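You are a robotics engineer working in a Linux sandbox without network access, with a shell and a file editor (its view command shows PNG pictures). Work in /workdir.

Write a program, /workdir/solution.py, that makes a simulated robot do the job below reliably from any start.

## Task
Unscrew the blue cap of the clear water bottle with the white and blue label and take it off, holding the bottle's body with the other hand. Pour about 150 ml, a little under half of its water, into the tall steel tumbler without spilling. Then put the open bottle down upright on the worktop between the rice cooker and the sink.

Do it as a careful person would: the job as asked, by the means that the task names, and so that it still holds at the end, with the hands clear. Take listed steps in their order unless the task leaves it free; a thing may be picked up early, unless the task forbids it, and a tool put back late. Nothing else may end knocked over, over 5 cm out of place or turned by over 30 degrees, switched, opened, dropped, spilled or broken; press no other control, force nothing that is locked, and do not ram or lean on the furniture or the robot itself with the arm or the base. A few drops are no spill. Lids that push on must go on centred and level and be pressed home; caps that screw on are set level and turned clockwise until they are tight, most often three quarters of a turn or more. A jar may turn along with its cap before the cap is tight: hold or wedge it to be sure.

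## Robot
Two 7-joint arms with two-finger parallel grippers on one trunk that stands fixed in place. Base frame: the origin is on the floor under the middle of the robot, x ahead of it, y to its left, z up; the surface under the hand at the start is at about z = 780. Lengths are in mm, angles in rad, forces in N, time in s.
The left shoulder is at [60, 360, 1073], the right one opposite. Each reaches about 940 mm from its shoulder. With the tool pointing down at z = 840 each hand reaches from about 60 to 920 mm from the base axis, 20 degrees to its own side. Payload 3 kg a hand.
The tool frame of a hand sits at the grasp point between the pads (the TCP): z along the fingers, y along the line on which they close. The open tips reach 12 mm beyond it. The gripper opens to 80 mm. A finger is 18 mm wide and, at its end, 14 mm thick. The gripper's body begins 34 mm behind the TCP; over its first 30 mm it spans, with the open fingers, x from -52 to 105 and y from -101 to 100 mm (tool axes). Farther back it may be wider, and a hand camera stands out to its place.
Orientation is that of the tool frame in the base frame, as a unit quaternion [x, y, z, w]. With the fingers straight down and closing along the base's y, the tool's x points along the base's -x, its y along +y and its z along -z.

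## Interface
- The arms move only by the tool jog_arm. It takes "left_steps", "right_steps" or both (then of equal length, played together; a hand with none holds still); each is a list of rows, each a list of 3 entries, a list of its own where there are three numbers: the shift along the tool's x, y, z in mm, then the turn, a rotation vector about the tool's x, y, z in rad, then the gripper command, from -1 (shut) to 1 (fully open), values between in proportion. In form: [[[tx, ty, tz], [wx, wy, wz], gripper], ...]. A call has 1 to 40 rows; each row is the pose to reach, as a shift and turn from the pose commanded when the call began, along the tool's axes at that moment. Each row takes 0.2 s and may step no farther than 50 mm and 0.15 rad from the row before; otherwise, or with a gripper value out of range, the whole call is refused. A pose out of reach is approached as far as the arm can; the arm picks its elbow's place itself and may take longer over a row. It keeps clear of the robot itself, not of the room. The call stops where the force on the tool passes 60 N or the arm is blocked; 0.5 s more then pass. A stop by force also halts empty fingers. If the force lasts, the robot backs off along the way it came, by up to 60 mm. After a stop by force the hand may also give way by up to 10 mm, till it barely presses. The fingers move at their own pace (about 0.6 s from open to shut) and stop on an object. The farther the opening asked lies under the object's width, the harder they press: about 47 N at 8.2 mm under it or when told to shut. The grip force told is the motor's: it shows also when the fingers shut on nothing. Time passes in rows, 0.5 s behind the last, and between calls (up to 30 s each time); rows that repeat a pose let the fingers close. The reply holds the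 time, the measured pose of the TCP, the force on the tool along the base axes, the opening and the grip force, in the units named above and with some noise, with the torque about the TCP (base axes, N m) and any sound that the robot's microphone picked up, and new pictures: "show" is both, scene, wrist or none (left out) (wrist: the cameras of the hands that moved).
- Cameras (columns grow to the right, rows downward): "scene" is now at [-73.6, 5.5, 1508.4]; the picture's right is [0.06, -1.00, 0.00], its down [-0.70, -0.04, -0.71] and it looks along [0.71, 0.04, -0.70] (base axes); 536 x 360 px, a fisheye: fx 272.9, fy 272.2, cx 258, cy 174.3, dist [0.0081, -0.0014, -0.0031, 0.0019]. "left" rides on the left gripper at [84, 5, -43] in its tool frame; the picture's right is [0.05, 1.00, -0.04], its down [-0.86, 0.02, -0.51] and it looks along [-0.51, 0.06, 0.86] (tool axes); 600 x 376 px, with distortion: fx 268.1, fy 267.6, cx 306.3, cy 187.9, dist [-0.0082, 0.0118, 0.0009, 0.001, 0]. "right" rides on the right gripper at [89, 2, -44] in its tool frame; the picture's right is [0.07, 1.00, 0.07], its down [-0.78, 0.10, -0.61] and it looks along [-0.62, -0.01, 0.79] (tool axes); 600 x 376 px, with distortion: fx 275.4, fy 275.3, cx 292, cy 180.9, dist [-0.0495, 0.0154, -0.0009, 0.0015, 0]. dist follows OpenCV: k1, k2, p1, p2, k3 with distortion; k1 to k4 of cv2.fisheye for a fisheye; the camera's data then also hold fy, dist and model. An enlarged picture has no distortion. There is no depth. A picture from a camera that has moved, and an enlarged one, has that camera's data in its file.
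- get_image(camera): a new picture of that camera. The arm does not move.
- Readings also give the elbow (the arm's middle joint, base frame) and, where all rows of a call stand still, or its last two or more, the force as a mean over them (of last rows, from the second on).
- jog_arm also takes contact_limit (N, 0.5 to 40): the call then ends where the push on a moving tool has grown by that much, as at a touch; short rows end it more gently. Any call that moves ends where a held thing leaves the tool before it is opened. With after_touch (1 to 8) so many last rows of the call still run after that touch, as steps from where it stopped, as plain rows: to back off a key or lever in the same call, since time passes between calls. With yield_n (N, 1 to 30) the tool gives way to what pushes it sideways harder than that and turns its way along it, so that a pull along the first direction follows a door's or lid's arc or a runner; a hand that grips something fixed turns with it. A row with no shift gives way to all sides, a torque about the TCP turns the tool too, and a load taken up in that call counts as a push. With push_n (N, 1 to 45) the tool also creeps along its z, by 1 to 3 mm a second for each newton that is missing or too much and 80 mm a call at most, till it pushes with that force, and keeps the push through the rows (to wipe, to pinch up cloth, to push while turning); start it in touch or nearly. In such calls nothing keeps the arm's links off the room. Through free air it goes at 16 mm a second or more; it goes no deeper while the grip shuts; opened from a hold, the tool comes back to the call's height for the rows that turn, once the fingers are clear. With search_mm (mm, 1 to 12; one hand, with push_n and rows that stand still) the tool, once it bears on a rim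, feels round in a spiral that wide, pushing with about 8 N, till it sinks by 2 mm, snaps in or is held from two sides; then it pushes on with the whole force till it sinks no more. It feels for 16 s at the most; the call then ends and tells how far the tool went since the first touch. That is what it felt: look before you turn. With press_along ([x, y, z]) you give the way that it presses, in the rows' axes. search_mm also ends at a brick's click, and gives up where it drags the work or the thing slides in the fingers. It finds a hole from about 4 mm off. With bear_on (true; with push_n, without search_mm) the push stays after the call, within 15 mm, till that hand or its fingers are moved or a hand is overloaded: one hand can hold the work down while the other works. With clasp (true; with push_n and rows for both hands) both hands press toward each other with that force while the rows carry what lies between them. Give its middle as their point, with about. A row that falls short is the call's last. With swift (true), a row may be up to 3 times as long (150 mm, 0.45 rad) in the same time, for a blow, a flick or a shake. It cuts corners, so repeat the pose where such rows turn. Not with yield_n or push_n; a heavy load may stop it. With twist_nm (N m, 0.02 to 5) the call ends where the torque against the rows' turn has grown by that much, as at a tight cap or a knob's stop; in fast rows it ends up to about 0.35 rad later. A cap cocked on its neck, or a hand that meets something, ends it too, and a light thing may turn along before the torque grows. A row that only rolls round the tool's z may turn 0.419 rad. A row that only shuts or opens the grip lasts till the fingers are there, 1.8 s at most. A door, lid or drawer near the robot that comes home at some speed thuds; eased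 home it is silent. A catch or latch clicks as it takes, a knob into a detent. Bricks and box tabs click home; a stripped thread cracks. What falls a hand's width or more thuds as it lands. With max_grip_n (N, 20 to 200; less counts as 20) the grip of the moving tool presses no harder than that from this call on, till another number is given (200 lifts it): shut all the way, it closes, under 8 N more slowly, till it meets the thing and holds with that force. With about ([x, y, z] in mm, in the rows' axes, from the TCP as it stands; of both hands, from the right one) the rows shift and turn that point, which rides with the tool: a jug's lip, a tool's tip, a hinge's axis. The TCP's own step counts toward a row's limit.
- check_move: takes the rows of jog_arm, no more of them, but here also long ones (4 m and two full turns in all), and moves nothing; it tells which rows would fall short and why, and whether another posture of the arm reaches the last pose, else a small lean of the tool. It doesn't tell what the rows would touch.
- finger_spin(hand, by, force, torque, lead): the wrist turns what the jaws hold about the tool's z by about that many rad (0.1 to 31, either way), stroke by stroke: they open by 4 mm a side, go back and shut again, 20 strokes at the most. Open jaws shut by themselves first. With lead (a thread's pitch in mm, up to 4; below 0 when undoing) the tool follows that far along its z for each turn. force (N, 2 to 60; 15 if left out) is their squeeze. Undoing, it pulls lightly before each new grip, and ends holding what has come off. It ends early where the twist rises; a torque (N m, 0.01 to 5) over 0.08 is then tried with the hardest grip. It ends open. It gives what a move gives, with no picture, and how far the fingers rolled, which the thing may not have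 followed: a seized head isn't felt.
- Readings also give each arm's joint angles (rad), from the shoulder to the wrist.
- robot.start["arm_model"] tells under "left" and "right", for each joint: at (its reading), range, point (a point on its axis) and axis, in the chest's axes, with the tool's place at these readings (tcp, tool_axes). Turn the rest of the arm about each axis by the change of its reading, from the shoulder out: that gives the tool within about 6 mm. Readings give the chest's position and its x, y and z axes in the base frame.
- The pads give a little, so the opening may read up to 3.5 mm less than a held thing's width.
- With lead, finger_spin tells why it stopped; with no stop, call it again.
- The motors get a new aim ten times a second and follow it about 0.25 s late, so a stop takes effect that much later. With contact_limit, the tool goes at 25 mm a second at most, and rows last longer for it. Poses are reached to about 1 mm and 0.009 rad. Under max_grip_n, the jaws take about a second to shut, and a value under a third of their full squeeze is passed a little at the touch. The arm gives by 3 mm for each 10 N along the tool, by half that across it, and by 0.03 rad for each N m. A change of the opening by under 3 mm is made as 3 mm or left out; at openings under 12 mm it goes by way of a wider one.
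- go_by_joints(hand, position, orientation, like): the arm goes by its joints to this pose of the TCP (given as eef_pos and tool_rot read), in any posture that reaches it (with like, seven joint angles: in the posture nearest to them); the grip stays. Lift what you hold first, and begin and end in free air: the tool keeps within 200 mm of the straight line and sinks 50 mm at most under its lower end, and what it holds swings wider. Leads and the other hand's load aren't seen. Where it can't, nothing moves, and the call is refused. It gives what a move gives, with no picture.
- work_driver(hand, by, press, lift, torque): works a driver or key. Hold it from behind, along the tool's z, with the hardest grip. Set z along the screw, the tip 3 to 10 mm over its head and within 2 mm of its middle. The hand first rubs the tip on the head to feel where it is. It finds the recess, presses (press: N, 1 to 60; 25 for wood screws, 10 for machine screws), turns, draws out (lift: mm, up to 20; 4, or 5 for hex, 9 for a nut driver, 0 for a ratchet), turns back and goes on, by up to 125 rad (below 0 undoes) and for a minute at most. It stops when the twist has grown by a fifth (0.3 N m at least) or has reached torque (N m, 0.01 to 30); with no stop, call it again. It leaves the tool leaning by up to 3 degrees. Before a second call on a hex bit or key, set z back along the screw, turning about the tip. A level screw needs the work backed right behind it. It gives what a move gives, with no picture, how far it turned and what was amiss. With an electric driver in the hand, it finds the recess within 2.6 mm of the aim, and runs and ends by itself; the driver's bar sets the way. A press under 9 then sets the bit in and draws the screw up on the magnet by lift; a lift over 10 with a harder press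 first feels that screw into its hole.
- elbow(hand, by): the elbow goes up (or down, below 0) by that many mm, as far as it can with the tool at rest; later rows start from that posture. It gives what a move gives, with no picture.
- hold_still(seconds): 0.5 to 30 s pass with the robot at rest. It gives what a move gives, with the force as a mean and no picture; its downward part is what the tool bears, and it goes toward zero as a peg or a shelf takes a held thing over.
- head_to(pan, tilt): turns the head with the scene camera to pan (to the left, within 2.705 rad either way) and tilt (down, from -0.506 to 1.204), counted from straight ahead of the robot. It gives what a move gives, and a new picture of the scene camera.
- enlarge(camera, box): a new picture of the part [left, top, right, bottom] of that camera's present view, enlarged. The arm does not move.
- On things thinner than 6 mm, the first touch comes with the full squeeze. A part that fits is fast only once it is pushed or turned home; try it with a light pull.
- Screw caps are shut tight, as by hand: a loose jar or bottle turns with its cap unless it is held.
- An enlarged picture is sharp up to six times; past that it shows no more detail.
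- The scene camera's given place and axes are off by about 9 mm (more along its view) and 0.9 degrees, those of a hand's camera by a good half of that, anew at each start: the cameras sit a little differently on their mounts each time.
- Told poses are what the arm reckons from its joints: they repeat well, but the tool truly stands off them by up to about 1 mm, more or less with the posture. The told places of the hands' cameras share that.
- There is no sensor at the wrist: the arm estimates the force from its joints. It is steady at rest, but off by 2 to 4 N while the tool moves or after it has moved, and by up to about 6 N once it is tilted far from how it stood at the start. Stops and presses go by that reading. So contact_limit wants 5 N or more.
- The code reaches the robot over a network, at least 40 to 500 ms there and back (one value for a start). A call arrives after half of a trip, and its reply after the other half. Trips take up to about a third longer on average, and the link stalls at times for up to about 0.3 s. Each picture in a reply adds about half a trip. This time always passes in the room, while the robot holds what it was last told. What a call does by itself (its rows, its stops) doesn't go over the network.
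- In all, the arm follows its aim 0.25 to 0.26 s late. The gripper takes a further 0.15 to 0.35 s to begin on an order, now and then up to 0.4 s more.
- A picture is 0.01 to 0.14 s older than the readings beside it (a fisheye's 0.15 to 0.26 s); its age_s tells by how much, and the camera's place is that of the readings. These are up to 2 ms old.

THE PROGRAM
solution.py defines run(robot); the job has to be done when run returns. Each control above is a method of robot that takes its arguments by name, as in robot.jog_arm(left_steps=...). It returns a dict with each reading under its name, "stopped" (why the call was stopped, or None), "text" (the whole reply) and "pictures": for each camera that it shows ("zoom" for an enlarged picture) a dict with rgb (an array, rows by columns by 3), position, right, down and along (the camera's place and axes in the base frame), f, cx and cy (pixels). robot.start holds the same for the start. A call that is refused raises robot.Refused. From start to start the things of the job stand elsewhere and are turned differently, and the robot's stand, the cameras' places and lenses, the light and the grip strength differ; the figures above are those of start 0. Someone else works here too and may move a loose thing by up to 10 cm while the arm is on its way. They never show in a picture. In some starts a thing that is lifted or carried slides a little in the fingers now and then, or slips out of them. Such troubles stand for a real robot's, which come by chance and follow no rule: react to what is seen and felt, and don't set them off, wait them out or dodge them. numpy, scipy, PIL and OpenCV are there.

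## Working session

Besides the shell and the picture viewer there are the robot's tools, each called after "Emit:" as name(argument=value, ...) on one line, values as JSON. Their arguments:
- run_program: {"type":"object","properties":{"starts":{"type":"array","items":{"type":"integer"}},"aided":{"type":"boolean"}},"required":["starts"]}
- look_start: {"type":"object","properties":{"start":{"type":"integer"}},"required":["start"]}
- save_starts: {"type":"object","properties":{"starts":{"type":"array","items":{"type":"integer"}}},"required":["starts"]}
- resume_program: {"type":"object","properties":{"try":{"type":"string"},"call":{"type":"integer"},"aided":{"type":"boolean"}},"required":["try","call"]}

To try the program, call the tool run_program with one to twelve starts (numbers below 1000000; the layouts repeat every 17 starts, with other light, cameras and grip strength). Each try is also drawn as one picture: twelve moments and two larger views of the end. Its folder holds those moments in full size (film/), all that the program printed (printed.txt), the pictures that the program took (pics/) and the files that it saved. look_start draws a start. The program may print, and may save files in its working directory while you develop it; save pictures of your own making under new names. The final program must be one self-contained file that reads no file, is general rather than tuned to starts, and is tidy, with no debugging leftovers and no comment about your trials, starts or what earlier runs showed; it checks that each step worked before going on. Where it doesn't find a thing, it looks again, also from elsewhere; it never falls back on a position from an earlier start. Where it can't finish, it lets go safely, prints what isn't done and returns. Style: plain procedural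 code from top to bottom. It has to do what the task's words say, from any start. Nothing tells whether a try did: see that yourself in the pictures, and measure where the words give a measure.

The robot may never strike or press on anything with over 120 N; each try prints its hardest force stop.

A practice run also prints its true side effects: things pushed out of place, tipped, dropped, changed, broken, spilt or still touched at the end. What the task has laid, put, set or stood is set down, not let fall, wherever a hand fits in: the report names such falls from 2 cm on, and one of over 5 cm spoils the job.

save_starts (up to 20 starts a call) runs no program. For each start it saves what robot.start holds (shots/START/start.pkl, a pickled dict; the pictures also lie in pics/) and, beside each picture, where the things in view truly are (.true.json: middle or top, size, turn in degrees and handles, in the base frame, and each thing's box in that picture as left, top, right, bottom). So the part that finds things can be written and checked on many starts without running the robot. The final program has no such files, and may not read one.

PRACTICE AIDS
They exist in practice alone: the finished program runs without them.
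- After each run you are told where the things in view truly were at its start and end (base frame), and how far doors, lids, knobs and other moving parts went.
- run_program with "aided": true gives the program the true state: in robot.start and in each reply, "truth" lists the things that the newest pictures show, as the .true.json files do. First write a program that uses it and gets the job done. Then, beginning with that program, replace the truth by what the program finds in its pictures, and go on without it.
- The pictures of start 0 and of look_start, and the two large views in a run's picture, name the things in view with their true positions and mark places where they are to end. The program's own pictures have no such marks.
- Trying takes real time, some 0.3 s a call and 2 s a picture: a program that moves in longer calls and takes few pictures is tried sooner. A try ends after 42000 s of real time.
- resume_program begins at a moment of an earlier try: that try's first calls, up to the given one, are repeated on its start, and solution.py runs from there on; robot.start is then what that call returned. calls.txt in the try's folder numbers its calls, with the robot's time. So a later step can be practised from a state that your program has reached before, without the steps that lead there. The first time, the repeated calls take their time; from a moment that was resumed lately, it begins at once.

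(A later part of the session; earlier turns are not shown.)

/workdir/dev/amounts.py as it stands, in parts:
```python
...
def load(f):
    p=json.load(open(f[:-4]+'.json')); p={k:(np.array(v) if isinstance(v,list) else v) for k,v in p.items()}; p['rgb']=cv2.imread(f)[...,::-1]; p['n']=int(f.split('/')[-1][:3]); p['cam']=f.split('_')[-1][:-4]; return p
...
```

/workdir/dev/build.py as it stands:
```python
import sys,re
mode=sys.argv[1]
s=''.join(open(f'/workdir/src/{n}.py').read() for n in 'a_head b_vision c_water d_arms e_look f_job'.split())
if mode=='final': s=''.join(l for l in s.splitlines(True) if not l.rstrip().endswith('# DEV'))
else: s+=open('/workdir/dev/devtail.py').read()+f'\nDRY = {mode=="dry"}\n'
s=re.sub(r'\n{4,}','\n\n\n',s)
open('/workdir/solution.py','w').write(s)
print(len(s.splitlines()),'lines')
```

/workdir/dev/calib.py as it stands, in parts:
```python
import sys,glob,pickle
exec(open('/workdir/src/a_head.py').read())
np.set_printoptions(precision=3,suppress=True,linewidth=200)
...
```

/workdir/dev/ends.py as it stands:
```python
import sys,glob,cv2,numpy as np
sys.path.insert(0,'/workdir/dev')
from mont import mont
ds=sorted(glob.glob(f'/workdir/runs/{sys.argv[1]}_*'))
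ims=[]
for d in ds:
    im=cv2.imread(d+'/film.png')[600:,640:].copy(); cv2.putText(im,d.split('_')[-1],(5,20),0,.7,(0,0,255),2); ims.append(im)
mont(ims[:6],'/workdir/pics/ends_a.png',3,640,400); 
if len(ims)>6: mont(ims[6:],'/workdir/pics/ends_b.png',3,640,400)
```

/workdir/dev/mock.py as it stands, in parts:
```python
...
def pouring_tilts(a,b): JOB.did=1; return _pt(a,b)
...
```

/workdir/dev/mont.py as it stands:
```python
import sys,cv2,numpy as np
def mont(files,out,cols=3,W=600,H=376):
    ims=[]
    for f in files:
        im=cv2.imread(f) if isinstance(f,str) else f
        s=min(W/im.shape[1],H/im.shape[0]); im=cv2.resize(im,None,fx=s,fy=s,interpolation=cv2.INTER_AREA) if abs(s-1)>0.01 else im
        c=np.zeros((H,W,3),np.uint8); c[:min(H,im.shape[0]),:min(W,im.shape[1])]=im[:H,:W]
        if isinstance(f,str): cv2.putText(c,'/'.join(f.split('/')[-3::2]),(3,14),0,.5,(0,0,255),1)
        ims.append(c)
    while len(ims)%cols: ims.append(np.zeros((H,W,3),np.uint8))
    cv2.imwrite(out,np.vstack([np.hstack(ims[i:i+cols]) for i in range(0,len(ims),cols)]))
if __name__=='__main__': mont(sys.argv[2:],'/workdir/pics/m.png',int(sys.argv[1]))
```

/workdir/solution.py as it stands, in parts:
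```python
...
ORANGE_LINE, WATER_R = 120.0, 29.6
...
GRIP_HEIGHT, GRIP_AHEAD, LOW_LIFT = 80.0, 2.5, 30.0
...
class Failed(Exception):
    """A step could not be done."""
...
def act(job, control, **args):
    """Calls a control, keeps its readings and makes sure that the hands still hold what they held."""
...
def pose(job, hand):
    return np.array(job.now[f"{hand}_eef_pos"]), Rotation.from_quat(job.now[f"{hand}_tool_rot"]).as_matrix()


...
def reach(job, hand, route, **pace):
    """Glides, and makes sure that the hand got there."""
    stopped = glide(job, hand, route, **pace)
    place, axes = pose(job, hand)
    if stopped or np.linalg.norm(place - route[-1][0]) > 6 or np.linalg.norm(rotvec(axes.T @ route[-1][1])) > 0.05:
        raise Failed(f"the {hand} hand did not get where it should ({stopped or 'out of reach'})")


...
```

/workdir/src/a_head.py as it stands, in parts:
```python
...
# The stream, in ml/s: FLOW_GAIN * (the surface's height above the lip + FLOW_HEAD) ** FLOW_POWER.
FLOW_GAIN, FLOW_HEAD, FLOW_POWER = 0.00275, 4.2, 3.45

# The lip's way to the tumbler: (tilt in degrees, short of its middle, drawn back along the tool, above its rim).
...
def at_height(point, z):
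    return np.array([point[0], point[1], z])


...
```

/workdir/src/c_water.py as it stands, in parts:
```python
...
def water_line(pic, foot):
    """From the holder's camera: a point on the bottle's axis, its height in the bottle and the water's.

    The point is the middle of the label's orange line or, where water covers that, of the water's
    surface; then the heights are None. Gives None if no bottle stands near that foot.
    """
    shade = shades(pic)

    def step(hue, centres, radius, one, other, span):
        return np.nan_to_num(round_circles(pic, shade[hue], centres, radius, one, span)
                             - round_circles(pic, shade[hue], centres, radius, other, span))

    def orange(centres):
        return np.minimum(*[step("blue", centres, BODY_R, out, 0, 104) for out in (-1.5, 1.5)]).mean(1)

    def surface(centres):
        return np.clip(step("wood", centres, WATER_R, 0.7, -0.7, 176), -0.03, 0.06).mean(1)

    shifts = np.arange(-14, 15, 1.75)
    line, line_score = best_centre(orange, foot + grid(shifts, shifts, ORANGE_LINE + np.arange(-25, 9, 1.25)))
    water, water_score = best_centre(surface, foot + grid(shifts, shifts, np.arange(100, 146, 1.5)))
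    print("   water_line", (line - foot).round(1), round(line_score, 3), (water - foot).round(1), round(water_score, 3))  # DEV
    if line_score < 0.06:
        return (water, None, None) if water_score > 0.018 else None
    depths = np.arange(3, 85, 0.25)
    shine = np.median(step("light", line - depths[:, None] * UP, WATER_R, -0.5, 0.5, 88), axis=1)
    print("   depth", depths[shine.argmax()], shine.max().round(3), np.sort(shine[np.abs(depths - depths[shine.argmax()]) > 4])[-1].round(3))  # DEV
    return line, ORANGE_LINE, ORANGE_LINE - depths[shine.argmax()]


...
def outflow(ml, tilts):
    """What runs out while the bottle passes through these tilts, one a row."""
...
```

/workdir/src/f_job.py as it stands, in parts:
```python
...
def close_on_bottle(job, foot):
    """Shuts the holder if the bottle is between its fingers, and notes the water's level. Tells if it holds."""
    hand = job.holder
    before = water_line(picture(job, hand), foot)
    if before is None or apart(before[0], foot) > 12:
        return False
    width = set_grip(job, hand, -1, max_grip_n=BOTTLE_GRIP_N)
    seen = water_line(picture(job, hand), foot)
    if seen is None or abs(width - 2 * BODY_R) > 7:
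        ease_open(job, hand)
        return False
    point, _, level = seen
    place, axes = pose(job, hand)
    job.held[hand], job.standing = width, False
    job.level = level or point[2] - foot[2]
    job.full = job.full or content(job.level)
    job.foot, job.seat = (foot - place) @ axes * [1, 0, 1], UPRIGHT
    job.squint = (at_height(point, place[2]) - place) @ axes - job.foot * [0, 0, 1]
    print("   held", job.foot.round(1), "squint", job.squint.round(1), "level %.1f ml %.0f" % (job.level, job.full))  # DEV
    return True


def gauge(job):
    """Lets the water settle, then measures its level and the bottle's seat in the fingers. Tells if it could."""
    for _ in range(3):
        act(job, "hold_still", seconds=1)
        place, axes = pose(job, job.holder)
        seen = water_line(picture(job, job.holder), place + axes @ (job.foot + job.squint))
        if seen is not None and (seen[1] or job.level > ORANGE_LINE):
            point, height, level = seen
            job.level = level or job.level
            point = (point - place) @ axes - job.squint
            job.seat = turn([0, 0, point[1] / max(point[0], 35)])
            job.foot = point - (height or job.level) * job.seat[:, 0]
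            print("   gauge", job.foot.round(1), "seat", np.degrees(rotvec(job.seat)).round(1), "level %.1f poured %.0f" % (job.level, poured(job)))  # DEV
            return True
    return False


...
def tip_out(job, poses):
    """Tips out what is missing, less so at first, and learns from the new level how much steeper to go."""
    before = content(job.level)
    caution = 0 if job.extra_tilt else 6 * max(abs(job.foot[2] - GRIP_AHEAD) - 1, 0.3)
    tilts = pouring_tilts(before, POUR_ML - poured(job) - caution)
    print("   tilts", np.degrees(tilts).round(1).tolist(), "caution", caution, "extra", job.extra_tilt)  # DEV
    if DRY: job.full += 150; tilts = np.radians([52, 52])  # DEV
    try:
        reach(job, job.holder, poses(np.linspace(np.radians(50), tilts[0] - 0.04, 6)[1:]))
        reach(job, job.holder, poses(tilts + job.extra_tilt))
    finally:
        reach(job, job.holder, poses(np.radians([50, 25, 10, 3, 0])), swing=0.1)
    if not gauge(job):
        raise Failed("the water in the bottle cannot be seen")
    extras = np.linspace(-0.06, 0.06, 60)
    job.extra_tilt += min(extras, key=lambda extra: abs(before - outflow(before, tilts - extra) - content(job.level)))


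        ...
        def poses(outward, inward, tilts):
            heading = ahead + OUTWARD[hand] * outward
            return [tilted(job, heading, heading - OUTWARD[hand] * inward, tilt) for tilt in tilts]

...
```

View /workdir/pics/m.png

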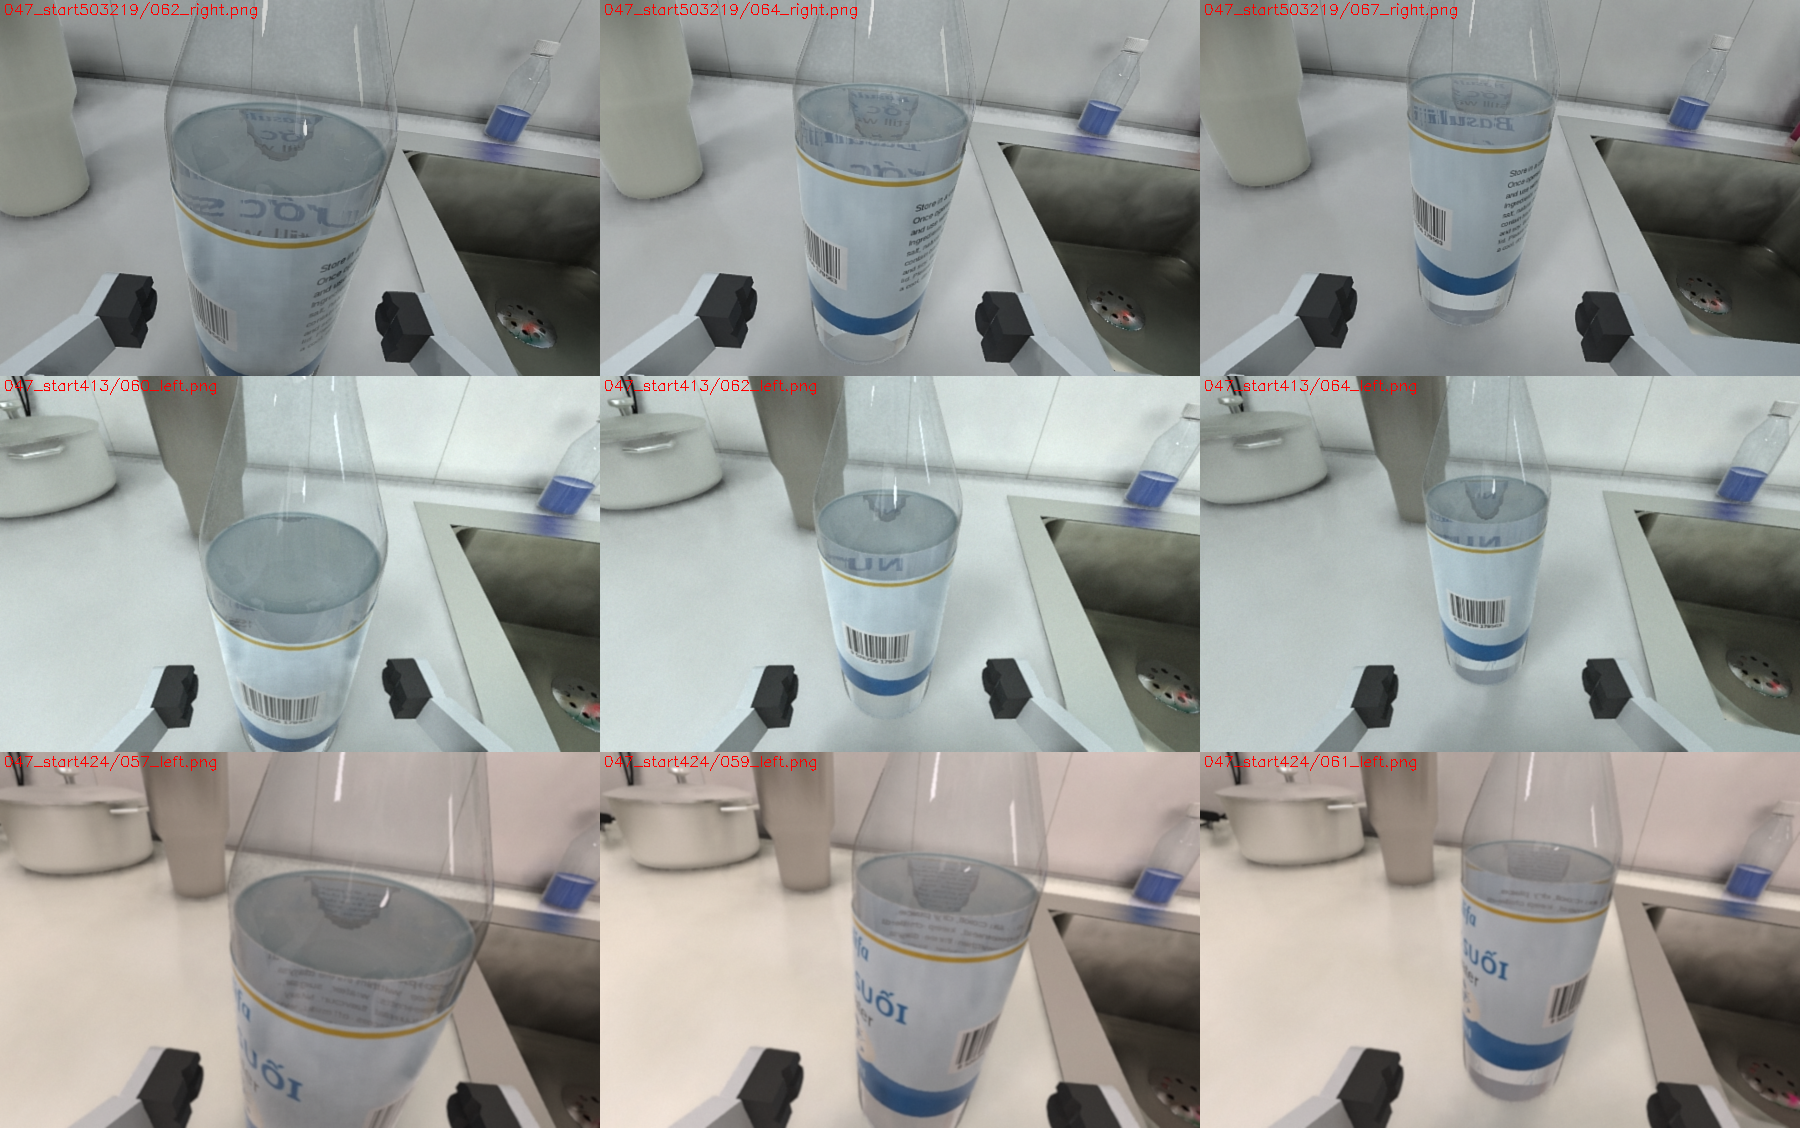

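```bash
cd /workdir && python3 - <<'E'
def rep(f,a,b):
    s=open(f).read(); assert s.count(a)==1,(f,a,s.count(a)); open(f,'w').write(s.replace(a,b))
rep('src/c_water.py','if line_score < 0.06:','if line_score < 0.04:')
rep('src/f_job.py','"""Tips out what is missing, less so at first, and learns from the new level how much steeper to go."""',
 '"""Tips out what is missing, less if the bottle sits oddly, and learns from the new level how much steeper to go.\n\n    The new level counts only if the orange line shows above the water.\n    """')
rep('src/f_job.py','6 * max(abs(job.foot[2] - GRIP_AHEAD) - 1, 0.3)','6 * max(abs(job.foot[2] - GRIP_AHEAD) - 1, 0)')
rep('src/f_job.py','''        reach(job, job.holder, poses(tilts + job.extra_tilt))
''','''        reach(job, job.holder, poses(tilts + job.extra_tilt))
        act(job, "hold_still", seconds=1.5)
''')
rep('src/f_job.py','''    if not gauge(job):
        raise Failed("the water in the bottle cannot be seen")''','''    job.level = min(job.level, ORANGE_LINE)
    if not gauge(job):
        raise Failed("the water in the bottle cannot be seen")''')
E
python3 dev/build.py final; python3 -m py_compile solution.py; diff keep/sol_final_040.py solution.py; cp solution.py keep/sol_final_048.py; cp -r src keep/src_048
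```

```text
1210 lines
332c332
<     if line_score < 0.06:
---
>     if line_score < 0.04:
1079c1079,1082
<     """Tips out what is missing, less so at first, and learns from the new level how much steeper to go."""
---
>     """Tips out what is missing, less if the bottle sits oddly, and learns from the new level how much steeper to go.
> 
>     The new level counts only if the orange line shows above the water.
>     """
1081c1084
<     caution = 0 if job.extra_tilt else 6 * max(abs(job.foot[2] - GRIP_AHEAD) - 1, 0.3)
---
>     caution = 0 if job.extra_tilt else 6 * max(abs(job.foot[2] - GRIP_AHEAD) - 1, 0)
1085a1089
>         act(job, "hold_still", seconds=1.5)
1087a1092
>     job.level = min(job.level, ORANGE_LINE)
```

Emit:
run_program(starts=[510,511,512,513,514,515,516,517,518,519,520,521])

```text
start 510: the program ran to its end; ended at 191 s after 114 calls; force stops 0; side effects: none; picture: runs/048_start510/film.png
truly, at the start (base frame, mm): water bottle middle [740.0, -110.0, 884.0], turned -170.0 degrees; steel tumbler middle [877.0, -27.0, 875.0], turned 21.0 degrees; back worktop top [777.0, 165.0, 780.0], turned -97.0 degrees; water bottle cap middle [740.0, -110.0, 984.0], turned -170.0 degrees
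truly, at the end (base frame, mm): water bottle middle [721.0, 49.0, 884.0], turned -149.0 degrees; steel tumbler middle [877.0, -27.0, 875.0], turned 21.0 degrees; back worktop top [777.0, 165.0, 780.0], turned -97.0 degrees; water bottle cap middle [738.0, 166.0, 788.0], turned 163.0 degrees; rice cooker cook lever middle [914.0, 550.0, 879.0], slid to -0.0 (shut 0.0, open 16.0); rice cooker lid middle [863.0, 709.0, 999.0], turned to -0.0 degrees (shut 0.0, open 95.0)
truly, parts that move: rice cooker cook lever slides from 0 (shut) to 16 (open) mm: -0 at the start, -0 to -0 on the way, -0 at the end; corner cupboard door turns from 0 (shut) to 100 (open) degrees: 0 at the start, 0 to 0 on the way, 0 at the end; rice cooker lid turns from 0 (shut) to 95 (open) degrees: -0 at the start, -0 to -0 on the way, -0 at the end
Done: poured about 156 ml.

start 511: the program ran to its end; ended at 159 s after 123 calls; force stops 0; side effects: none; picture: runs/048_start511/film.png
truly, at the start (base frame, mm): water bottle middle [529.0, 468.0, 878.0], turned 75.0 degrees; steel tumbler middle [611.0, 817.0, 869.0], turned 159.0 degrees; back worktop top [347.0, 723.0, 774.0], turned -46.0 degrees; water bottle cap middle [529.0, 468.0, 978.0], turned 75.0 degrees
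truly, at the end (base frame, mm): water bottle middle [341.0, 733.0, 878.0], turned 124.0 degrees; steel tumbler middle [611.0, 817.0, 869.0], turned 159.0 degrees; back worktop top [347.0, 723.0, 774.0], turned -46.0 degrees; water bottle cap middle [631.0, 245.0, 782.0], turned -109.0 degrees
truly, parts that move: rice cooker cook lever slides from 0 (shut) to 16 (open) mm: -0 at the start, -0 to -0 on the way, -0 at the end; sink cupboard right door turns from 0 (shut) to 100 (open) degrees: 0 at the start, 0 to 0 on the way, 0 at the end
Done: poured about 150 ml.

start 512: the program ran to its end; ended at 148 s after 124 calls; force stops 0; side effects: none; picture: runs/048_start512/film.png
truly, at the start (base frame, mm): water bottle middle [700.0, -249.0, 890.0], turned 65.0 degrees; steel tumbler middle [925.0, -148.0, 881.0], turned -35.0 degrees; back worktop top [893.0, -40.0, 786.0], turned -128.0 degrees; water bottle cap middle [700.0, -249.0, 990.0], turned 65.0 degrees
truly, at the end (base frame, mm): water bottle middle [871.0, -2.0, 890.0], turned 89.0 degrees; steel tumbler middle [925.0, -148.0, 881.0], turned -35.0 degrees; back worktop top [893.0, -40.0, 786.0], turned -128.0 degrees; water bottle cap middle [807.0, 60.0, 794.0], turned 44.0 degrees
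truly, parts that move: corner cupboard door turns from 0 (shut) to 100 (open) degrees: 0 at the start, 0 to 0 on the way, 0 at the end; rice cooker cook lever slides from 0 (shut) to 16 (open) mm: -0 at the start, -0 to -0 on the way, -0 at the end
Done: poured about 152 ml.

start 513: the program ran to its end; ended at 158 s after 111 calls; force stops 0; side effects: none; picture: runs/048_start513/film.png
truly, at the start (base frame, mm): water bottle middle [768.0, -89.0, 874.0], turned 34.0 degrees; steel tumbler middle [898.0, 68.0, 865.0], turned 32.0 degrees; back worktop top [803.0, 234.0, 770.0], turned -89.0 degrees; water bottle cap middle [768.0, -89.0, 974.0], turned 34.0 degrees
truly, at the end (base frame, mm): water bottle middle [762.0, 251.0, 874.0], turned 41.0 degrees; steel tumbler middle [898.0, 68.0, 865.0], turned 32.0 degrees; back worktop top [803.0, 234.0, 770.0], turned -89.0 degrees; water bottle cap middle [763.0, -82.0, 778.0], turned -96.0 degrees
truly, parts that move: rice cooker cook lever slides from 0 (shut) to 16 (open) mm: -0 at the start, -0 to -0 on the way, -0 at the end; sink cupboard left door turns from 0 (shut) to 100 (open) degrees: 0 at the start, 0 to 0 on the way, 0 at the end
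Done: poured about 143 ml.

start 514: the program ran to its end; ended at 174 s after 110 calls; force stops 0; side effects: none; picture: runs/048_start514/film.png
truly, at the start (base frame, mm): water bottle middle [692.0, 19.0, 884.0], turned 65.0 degrees; steel tumbler middle [879.0, 114.0, 875.0], turned 23.0 degrees; back worktop top [732.0, 335.0, 780.0], turned -89.0 degrees; water bottle cap middle [692.0, 19.0, 983.0], turned 65.0 degrees
truly, at the end (base frame, mm): water bottle middle [695.0, 345.0, 884.0], turned 78.0 degrees; steel tumbler middle [879.0, 114.0, 875.0], turned 23.0 degrees; back worktop top [732.0, 335.0, 780.0], turned -89.0 degrees; water bottle cap middle [702.0, -32.0, 788.0], turned -74.0 degrees
truly, parts that move: rice cooker cook lever slides from 0 (shut) to 16 (open) mm: -0 at the start, -0 to -0 on the way, -0 at the end
Trouble: the cap slipped out of the fingers.
Done: poured about 143 ml.

start 515: the program ran to its end; ended at 174 s after 127 calls; force stops 0; side effects: none; picture: runs/048_start515/film.png
truly, at the start (base frame, mm): water bottle middle [693.0, -13.0, 889.0], turned 149.0 degrees; steel tumbler middle [916.0, 128.0, 880.0], turned -145.0 degrees; back worktop top [741.0, 254.0, 785.0], turned -94.0 degrees; water bottle cap middle [693.0, -13.0, 988.0], turned 149.0 degrees
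truly, at the end (base frame, mm): water bottle middle [700.0, 261.0, 889.0], turned 161.0 degrees; steel tumbler middle [916.0, 128.0, 880.0], turned -145.0 degrees; back worktop top [741.0, 254.0, 785.0], turned -94.0 degrees; water bottle cap middle [677.0, -68.0, 793.0], turned 16.0 degrees
truly, parts that move: rice cooker cook lever slides from 0 (shut) to 16 (open) mm: -0 at the start, -0 to -0 on the way, -0 at the end; sink cupboard left door turns from 0 (shut) to 100 (open) degrees: 0 at the start, 0 to 0 on the way, 0 at the end
Done: poured about 155 ml.

start 516: the program ran to its end; ended at 164 s after 109 calls; force stops 0; side effects: none; picture: runs/048_start516/film.png
truly, at the start (base frame, mm): water bottle middle [699.0, 45.0, 886.0], turned -76.0 degrees; steel tumbler middle [961.0, 225.0, 877.0], turned 34.0 degrees; back worktop top [727.0, 339.0, 782.0], turned -86.0 degrees; water bottle cap middle [699.0, 45.0, 986.0], turned -76.0 degrees
truly, at the end (base frame, mm): water bottle middle [690.0, 379.0, 886.0], turned -56.0 degrees; steel tumbler middle [961.0, 225.0, 877.0], turned 34.0 degrees; back worktop top [727.0, 339.0, 782.0], turned -86.0 degrees; water bottle cap middle [711.0, 14.0, 790.0], turned 155.0 degrees
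truly, parts that move: rice cooker cook lever slides from 0 (shut) to 16 (open) mm: -0 at the start, -0 to -0 on the way, -0 at the end; sink cupboard left door turns from 0 (shut) to 100 (open) degrees: 0 at the start, 0 to 0 on the way, 0 at the end
Done: poured about 145 ml.

start 517: the program ran to its end; ended at 151 s after 113 calls; force stops 0; side effects: none; picture: runs/048_start517/film.png
truly, at the start (base frame, mm): water bottle middle [734.0, -53.0, 881.0], turned -71.0 degrees; steel tumbler middle [966.0, 131.0, 873.0], turned -31.0 degrees; back worktop top [764.0, 235.0, 778.0], turned -94.0 degrees; water bottle cap middle [734.0, -53.0, 981.0], turned -71.0 degrees
truly, at the end (base frame, mm): water bottle middle [729.0, 260.0, 882.0], turned -50.0 degrees; steel tumbler middle [966.0, 131.0, 873.0], turned -31.0 degrees; back worktop top [764.0, 235.0, 778.0], turned -94.0 degrees; water bottle cap middle [670.0, -69.0, 785.0], turned 179.0 degrees
truly, parts that move: rice cooker cook lever slides from 0 (shut) to 16 (open) mm: -0 at the start, -0 to -0 on the way, -0 at the end
Trouble: the cap slipped out of the fingers.
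Done: poured about 148 ml.

start 518: the program ran to its end; ended at 149 s after 123 calls; force stops 0; side effects: none; picture: runs/048_start518/film.png
truly, at the start (base frame, mm): water bottle middle [715.0, -2.0, 876.0], turned 175.0 degrees; steel tumbler middle [829.0, 181.0, 867.0], turned -39.0 degrees; back worktop top [722.0, 300.0, 772.0], turned -86.0 degrees; water bottle cap middle [715.0, -2.0, 975.0], turned 175.0 degrees
truly, at the end (base frame, mm): water bottle middle [672.0, 304.0, 876.0], turned -168.0 degrees; steel tumbler middle [829.0, 181.0, 867.0], turned -39.0 degrees; back worktop top [722.0, 300.0, 772.0], turned -86.0 degrees; water bottle cap middle [699.0, -29.0, 780.0], turned 45.0 degrees
truly, parts that move: rice cooker cook lever slides from 0 (shut) to 16 (open) mm: -0 at the start, -0 to -0 on the way, -0 at the end; sink cupboard left door turns from 0 (shut) to 100 (open) degrees: 0 at the start, 0 to 0 on the way, 0 at the end
Done: poured about 149 ml.

start 519: the program ran to its end; ended at 160 s after 112 calls; force stops 0; side effects: none; picture: runs/048_start519/film.png
truly, at the start (base frame, mm): water bottle middle [703.0, 20.0, 884.0], turned -8.0 degrees; steel tumbler middle [957.0, 93.0, 875.0], turned -84.0 degrees; back worktop top [738.0, 317.0, 780.0], turned -92.0 degrees; water bottle cap middle [703.0, 20.0, 984.0], turned -8.0 degrees
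truly, at the end (base frame, mm): water bottle middle [701.0, 332.0, 884.0], turned 16.0 degrees; steel tumbler middle [957.0, 93.0, 875.0], turned -84.0 degrees; back worktop top [738.0, 317.0, 780.0], turned -92.0 degrees; water bottle cap middle [693.0, -43.0, 788.0], turned -144.0 degrees; dish cloth middle [580.0, -449.0, 775.0], its own corners [[520.0, -320.0, 734.0], [521.0, -579.0, 733.0], [672.0, -577.0, 783.0], [668.0, -316.0, 783.0]], 80% lying open
truly, parts that move: rice cooker cook lever slides from 0 (shut) to 16 (open) mm: -0 at the start, -0 to -0 on the way, -0 at the end; sink cupboard left door turns from 0 (shut) to 100 (open) degrees: 0 at the start, 0 to 0 on the way, 0 at the end
Done: poured about 147 ml.

start 520: the program ran to its end; ended at 225 s after 125 calls; force stops 0; side effects: none; picture: runs/048_start520/film.png
truly, at the start (base frame, mm): water bottle middle [664.0, -36.0, 879.0], turned 157.0 degrees; steel tumbler middle [779.0, 158.0, 870.0], turned 164.0 degrees; back worktop top [719.0, 246.0, 775.0], turned -90.0 degrees; water bottle cap middle [664.0, -36.0, 978.0], turned 157.0 degrees
truly, at the end (base frame, mm): water bottle middle [645.0, 257.0, 879.0], turned 172.0 degrees; steel tumbler middle [779.0, 158.0, 870.0], turned 164.0 degrees; back worktop top [719.0, 246.0, 775.0], turned -90.0 degrees; water bottle cap middle [684.0, -24.0, 783.0], turned 29.0 degrees
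truly, parts that move: rice cooker cook lever slides from 0 (shut) to 16 (open) mm: -0 at the start, -0 to -0 on the way, -0 at the end; sink cupboard left door turns from 0 (shut) to 100 (open) degrees: 0 at the start, 0 to 0 on the way, 0 at the end
Done: poured about 150 ml.

start 521: the program ran to its end; ended at 195 s after 138 calls; force stops 0; side effects: none; picture: runs/048_start521/film.png
truly, at the start (base frame, mm): water bottle middle [646.0, 49.0, 883.0], turned -28.0 degrees; steel tumbler middle [966.0, 280.0, 874.0], turned -6.0 degrees; back worktop top [700.0, 329.0, 779.0], turned -87.0 degrees; water bottle cap middle [646.0, 49.0, 983.0], turned -28.0 degrees
truly, at the end (base frame, mm): water bottle middle [664.0, 348.0, 883.0], turned -12.0 degrees; steel tumbler middle [966.0, 280.0, 874.0], turned -6.0 degrees; back worktop top [700.0, 329.0, 779.0], turned -87.0 degrees; water bottle cap middle [677.0, 7.0, 787.0], turned -156.0 degrees
truly, parts that move: rice cooker cook lever slides from 0 (shut) to 16 (open) mm: -0 at the start, -0 to -0 on the way, -0 at the end; sink cupboard left door turns from 0 (shut) to 100 (open) degrees: 0 at the start, 0 to 0 on the way, 0 at the end
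Done: poured about 141 ml.
```

```bash
cd /workdir; python3 dev/ends.py 048; python3 dev/amounts2.py 048
```

```text
try                 printed    full fullprg    held    free fwd-rel fwd-pour fwd-grip  hand dz   drop
048_start510          156.0   366.7   366.1   155.9   148.9     4.2     4.6     0.5     0.4     2.9
048_start511          150.0   366.4   365.7   151.4   145.8     2.7     2.3     1.5    -0.3     1.6
048_start512          152.0   367.0   366.3   154.1   148.5     2.8     1.9     0.6    -0.3     1.7
048_start513          143.0   366.9   365.8   144.1   139.2     4.2     1.0     1.5     2.1     0.1
048_start514          143.0   365.5   362.3   144.8   138.4     1.6     6.1     1.4     9.0     2.8
048_start515          155.0   365.7   365.8   134.4   150.7     1.3     0.5     0.3     0.4     1.1
048_start516          145.0   366.6   359.3   151.6   142.4     4.7     1.8     3.0     0.2     4.1
048_start517          148.0   363.9   363.0   149.6   129.8     5.1     5.4     1.6    10.8    -3.6
048_start518          149.0   366.4   361.9   152.8   144.3     4.5     2.8     1.4    -0.8     3.6
048_start519          147.0   366.2   364.1   147.6   154.0     4.6     2.7     1.7     5.9     3.2
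048_start520          150.0   366.2   364.3   133.5   144.8     5.0     2.6     1.9     0.7     3.0
048_start521          141.0   365.0   367.3   124.6   138.7     0.8     4.3     0.7    21.2     0.1
mean                  148.2   366.1   364.3   145.4   143.8     3.5     3.0     1.3     4.1     1.7
sd                      4.5     0.9     2.2     9.3     6.3     1.5     1.7     0.7     6.4     2.0
```

View /workdir/pics/ends_a.png

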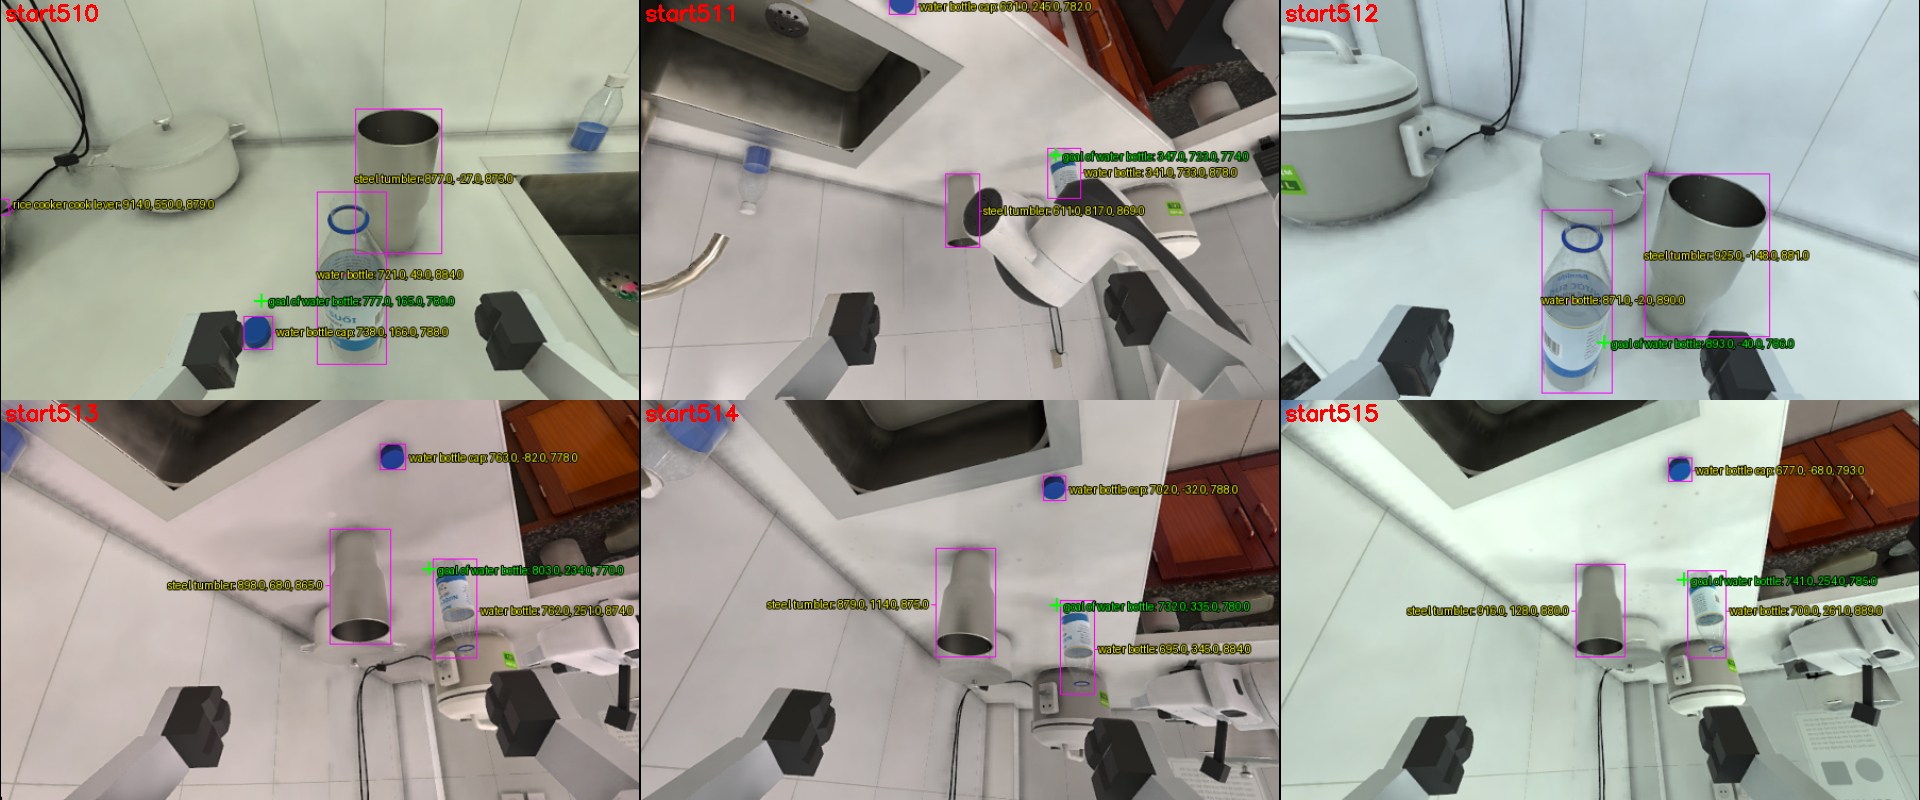

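View /workdir/pics/ends_b.png

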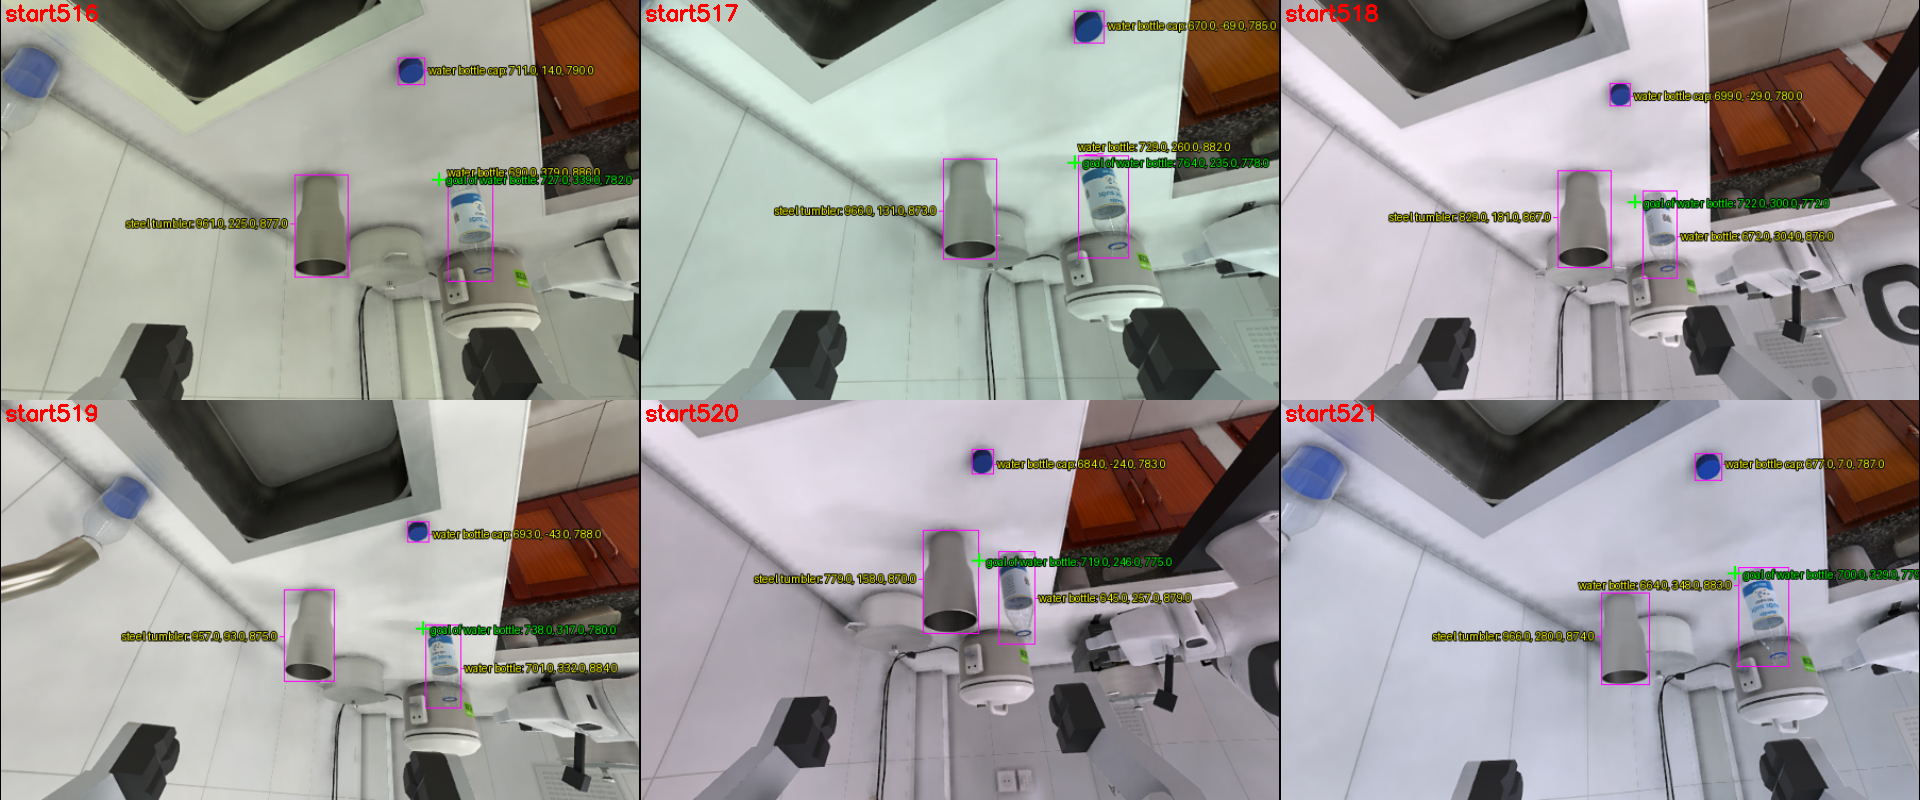

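```bash
cd /workdir && cp keep/scores.pkl keep/scores_a.pkl && timeout 500 python3 dev/scores.py 048 | cut -c1-250 && cat > dev/bias.py <<'E'
import sys,pickle; sys.path.insert(0,'/workdir/dev')
from amounts import *
R=pickle.load(open('/workdir/keep/scores_a.pkl','rb'))+pickle.load(open('/workdir/keep/scores.pkl','rb'))
rows=[]
for d,W in R:
    if 'bottle sl' in open(d+'/printed.txt').read() or '358' in d: continue
    for w in W:
        w['ok']=w['line'][1]>0.06; pt=(w['line'] if w['ok'] else w['water'])[0]; w['p']=(pt-w['tcp'])@w['R']
    pre=[w for w in W if not w['ok'] and w['water'][1]>0.02]; post=[w for w in W if w['ok']]
    hi=[w for w in post if w['tcp'][2]>1000]; lo=[w for w in post if w['tcp'][2]<1000]
    if not lo or len(hi)<2: continue
    c=S.content
    rows.append((int(d.split('/')[-1][:3]),int(d.split('start')[-1]),hi[-1]['p'][2]-pre[1]['p'][2],hi[-1]['p'][2]-pre[0]['p'][2],lo[0]['level']-hi[-1]['level'],366.2-c(hi[0]['level']),366.2-c(hi[-1]['level']),366.2-c(lo[0]['level']),hi[0]['p'][2]-pre[1]['p'][2]))
A=np.array(rows); print(len(A))
from scipy.optimize import least_squares
for k,name in ((2,'since grip'),(3,'since free')):
    f=least_squares(lambda x:x[0]+x[1]*A[:,k]-A[:,4],[0,0.5],loss='cauchy',f_scale=0.5); print(name,f.x.round(2).tolist(),'mad',np.median(abs(f.fun)).round(2))
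    f=least_squares(lambda x:x[0]*A[:,k]-A[:,4],[0.5],loss='cauchy',f_scale=0.5); print(name,f.x.round(2).tolist(),'mad',np.median(abs(f.fun)).round(2))
print('const',np.median(A[:,4]),np.median(abs(A[:,4]-np.median(A[:,4]))))
first=A[:,5]-2.827*(0.7*A[:,8])+1.8*(A[:,0]<48)
print('first pour, corrected, as aimed now',np.mean(first).round(1),np.median(first).round(1),first.std().round(1),np.sort(first).round())
print(A[np.argsort(A[:,2])][:,:5])
E
python3 dev/bias.py
```

```text
048_start510     59:-0/50 61:5/50 65:4/54 69:10/56 100:9/57 104:-0/55 107:-1/56 120:197/40 126:199/41 132:167/41
048_start511     57:5/45 60:4/38 63:5/40 67:0/37 86:0/38 90:4/40 108:5/40 112:4/38 113:4/38 128:177/35 133:185/46 139:184/47
048_start512     50:9/12 67:1/37 69:1/32 73:2/34 76:1/34 107:3/34 110:5/34 113:6/34 126:189/35 131:187/36 137:169/36
048_start513     54:7/47 56:6/42 73:6/43 77:7/43 91:13/12 95:2/43 99:5/41 100:6/40 102:13/12 106:12/12 115:231/48 120:229/36 126:226/48
048_start514     55:1/40 57:-0/30 74:0/33 78:1/32 96:-0/32 100:3/33 101:3/34 115:185/36 120:183/37 126:170/38
048_start515     53:1/54 55:1/52 71:0/53 75:1/54 93:1/54 97:1/52 98:1/52 113:211/35 116:212/35 117:213/36 132:211/40 137:209/41 142:183/41
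048_start516     51:-0/37 54:-0/30 71:0/33 75:0/32 94:0/32 97:1/32 98:1/31 114:183/37 119:182/38 125:173/36
048_start517     55:0/45 57:0/37 73:1/39 77:0/40 95:1/40 99:3/41 100:1/41 115:154/23 120:157/41 127:121/31
048_start518     52:6/12 66:-0/40 68:-0/29 84:-0/29 88:0/31 106:0/31 110:3/31 111:3/31 126:150/35 131:151/36 137:134/36
048_start519     51:23/12 55:6/42 57:3/33 74:2/35 78:3/35 96:3/34 100:0/33 101:0/33 116:190/36 121:176/37 127:165/42
048_start520     55:1/35 57:0/27 74:-0/30 78:0/30 97:-0/30 100:3/28 101:3/29 117:160/30 120:162/32 121:161/32 135:163/33 141:166/33 146:141/34
048_start521     62:29/14 65:2/57 68:-0/55 84:-0/56 88:0/49 106:1/48 110:1/47 111:2/47 126:157/36 129:160/36 130:158/36 143:129/33 149:137/34 154:162/46 156:160/46
59
since grip [1.09, 0.37] mad 0.52
since grip [0.72] mad 0.92
since free [0.75, 0.35] mad 0.49
since free [0.57] mad 0.58
const 1.75 0.75
first pour, corrected, as aimed now 146.6 147.4 8.4 [116. 127. 133. 134. 134. 135. 136. 137. 137. 138. 139. 141. 141. 142. 142. 142. 142. 142. 145. 145. 146. 146. 146. 146. 146. 147. 147. 147. 147. 147. 147. 148. 148. 149. 149. 150. 150. 150. 150.
 151. 151. 152. 152. 152. 152. 152. 152. 152. 153. 153. 154. 154. 155. 156. 156. 157. 159. 162. 168.]
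[[    31.     318.      -3.2     -2.5     -2. ]
 [    32.     341.      -2.4     -1.7      0.2]
 [    32.    5001.      -1.9     -0.8      0.5]
 [    31.   12345.      -1.6     -0.6     -3. ]
 [    31.     321.      -0.1      0.5      1. ]
 [    40.     416.       0.1      0.6      0.8]
 [    40.     409.       0.1      0.9      1. ]
 [    30.     317.       0.1      1.1      0.8]
 [    44.  900001.       0.2      0.2     -4.2]
 [    48.     515.       0.4      0.6      1.5]
 [    40.     417.       0.5      2.9     -2. ]
 [    48.     516.       0.6      3.6      3.5]
 [    40.     411.       0.9      2.1      2. ]
 [    44.     420.       1.       1.9      0.2]
 [    32.     357.       1.1      2.1      1.5]
 [    30.     315.       1.1      2.1      1. ]
 [    32.     215.       1.2      3.4      2.2]
 [    48.     511.       1.4      2.9      1.8]
 [    31.  250001.       1.4      2.8      1.8]
 [    48.     513.       1.6      3.2      1.8]
 [    30.     312.       1.7      2.5      2. ]
 [    30.     309.       1.7      2.8     -2. ]
 [    44.   61003.       1.8      3.6      3.2]
 [    48.     520.       1.8      3.8      2.5]
 [    30.     313.       1.9      3.7      1.5]
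 [    30.     310.       1.9      3.       2. ]
 [    32.     375.       1.9      4.3      1.5]
 [    30.     308.       2.       2.9      1.8]
 [    48.     512.       2.1      2.6      1.5]
 [    44.  128457.       2.1      4.       2.8]
 [    31.     319.       2.1      3.3     14. ]
 [    44.     427.       2.2      3.      -2.5]
 [    32.     342.       2.2      3.6      2. ]
 [    40.     412.       2.3      3.7      2.2]
 [    40.     414.       2.4      3.2      1.8]
 [    31.     322.       2.5      3.6      2. ]
 [    32.     359.       2.5      3.5      1.5]
 [    32.     340.       2.6      3.5      1.8]
 [    40.     408.       2.6      3.7      2.5]
 [    31.   98765.       2.7      3.4      1. ]
 [    44.     425.       2.7      4.7      3.2]
 [    40.     419.       2.7      4.3      2.2]
 [    40.     418.       2.8      4.1      0.8]
 [    44.     426.       3.       4.8      2.8]
 [    31.     320.       3.1      4.       3.2]
 [    40.     413.       3.1      4.      -5.5]
 [    48.     519.       3.3      5.      -1.8]
 [    48.     518.       3.6      5.       3.2]
 [    32.     318.       3.8      5.2      2.5]
 [    30.     307.       3.9      5.2      2. ]
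 [    48.     510.       4.1      4.6      2.8]
 [    32.     392.       4.2      5.4      2.8]
 [    48.     517.       5.1      6.7      6.8]
 [    48.     514.       5.2      6.5      2.8]
 [    44.  503219.       5.5      6.5      7.8]
 [    40.     415.       5.6      7.7      2.5]
 [    40.     410.       5.7      6.       2.2]
 [    44.     424.       6.6      4.8      3.8]
 [    48.     521.       7.1      7.8      0.5]]
```

```bash
cd /workdir && python3 - <<'E'
import glob,re,numpy as np,sys
sys.path.insert(0,'dev')
V=[]
for f in sorted(glob.glob('runs/0[24][789]_*/log.txt')):
    L=[l for l in open(f) if not l.startswith('#') and 'TRUTH' not in l]
    i=[k for k,l in enumerate(L) if l.startswith('   held')]
    if not i: continue
    try: V.append([float(re.findall(r'\[(.*?)\]',L[k])[1].split()[2]) for k in (i[0]-2,i[0]-1)])
    except Exception: pass
V=np.array(V); print(len(V),V.mean(0),V.std(0),V.min(0),V.max(0))
from amounts import S
for h in (4.2,3.9,3.7,3.5):
    S.FLOW_HEAD=h; t=S.pouring_tilts(366,150); t2=S.pouring_tilts(233,17); S.FLOW_HEAD=4.2; print(h,np.degrees(t.max()).round(2),S.outflow(366,t).round(1),S.outflow(233,t2).round(1))
E
```

```text
42 [132.20952381 131.46904762] [0.51492465 0.70828031] [130.8 129.8] [133.3 132.7]
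4.2 89.48 150.0 17.0
3.9 89.64 153.1 18.5
3.7 89.75 155.2 19.5
3.5 89.86 157.3 20.6
```

```bash
cd /workdir && python3 - <<'E'
def rep(f,a,b):
    s=open(f).read(); assert s.count(a)==1,(f,a,s.count(a)); open(f,'w').write(s.replace(a,b))
rep('src/a_head.py','FLOW_GAIN, FLOW_HEAD, FLOW_POWER = 0.00275, 4.2, 3.45\n','''FLOW_GAIN, FLOW_HEAD, FLOW_POWER = 0.00275, 3.6, 3.45

# A gripped bottle leans away from the camera, so its level under the orange line reads this much too low.
GRIPPED_DIP = 1.75
''')
rep('src/f_job.py','''    point, _, level = seen
    place, axes = pose(job, hand)
    job.held[hand], job.standing = width, False
    job.level = level or point[2] - foot[2]
''','''    point, _, level = before
    place, axes = pose(job, hand)
    job.held[hand], job.standing = width, False
    job.level = level or point[2] - foot[2]
''')
rep('src/f_job.py','job.squint = (at_height(point, place[2]) - place)','job.squint = (at_height(seen[0], place[2]) - place)')
rep('src/f_job.py','job.level = level or job.level','job.level = level + GRIPPED_DIP if level else job.level')
E
python3 dev/build.py final; python3 -m py_compile solution.py; diff keep/sol_final_048.py solution.py; cp solution.py keep/sol_final_049.py; cp -r src keep/src_049
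```

```text
1213 lines
29c29,32
< FLOW_GAIN, FLOW_HEAD, FLOW_POWER = 0.00275, 4.2, 3.45
---
> FLOW_GAIN, FLOW_HEAD, FLOW_POWER = 0.00275, 3.6, 3.45
> 
> # A gripped bottle leans away from the camera, so its level under the orange line reads this much too low.
> GRIPPED_DIP = 1.75
790c793
<     point, _, level = seen
---
>     point, _, level = before
796c799
<     job.squint = (at_height(point, place[2]) - place) @ axes - job.foot * [0, 0, 1]
---
>     job.squint = (at_height(seen[0], place[2]) - place) @ axes - job.foot * [0, 0, 1]
808c811
<             job.level = level or job.level
---
>             job.level = level + GRIPPED_DIP if level else job.level
```

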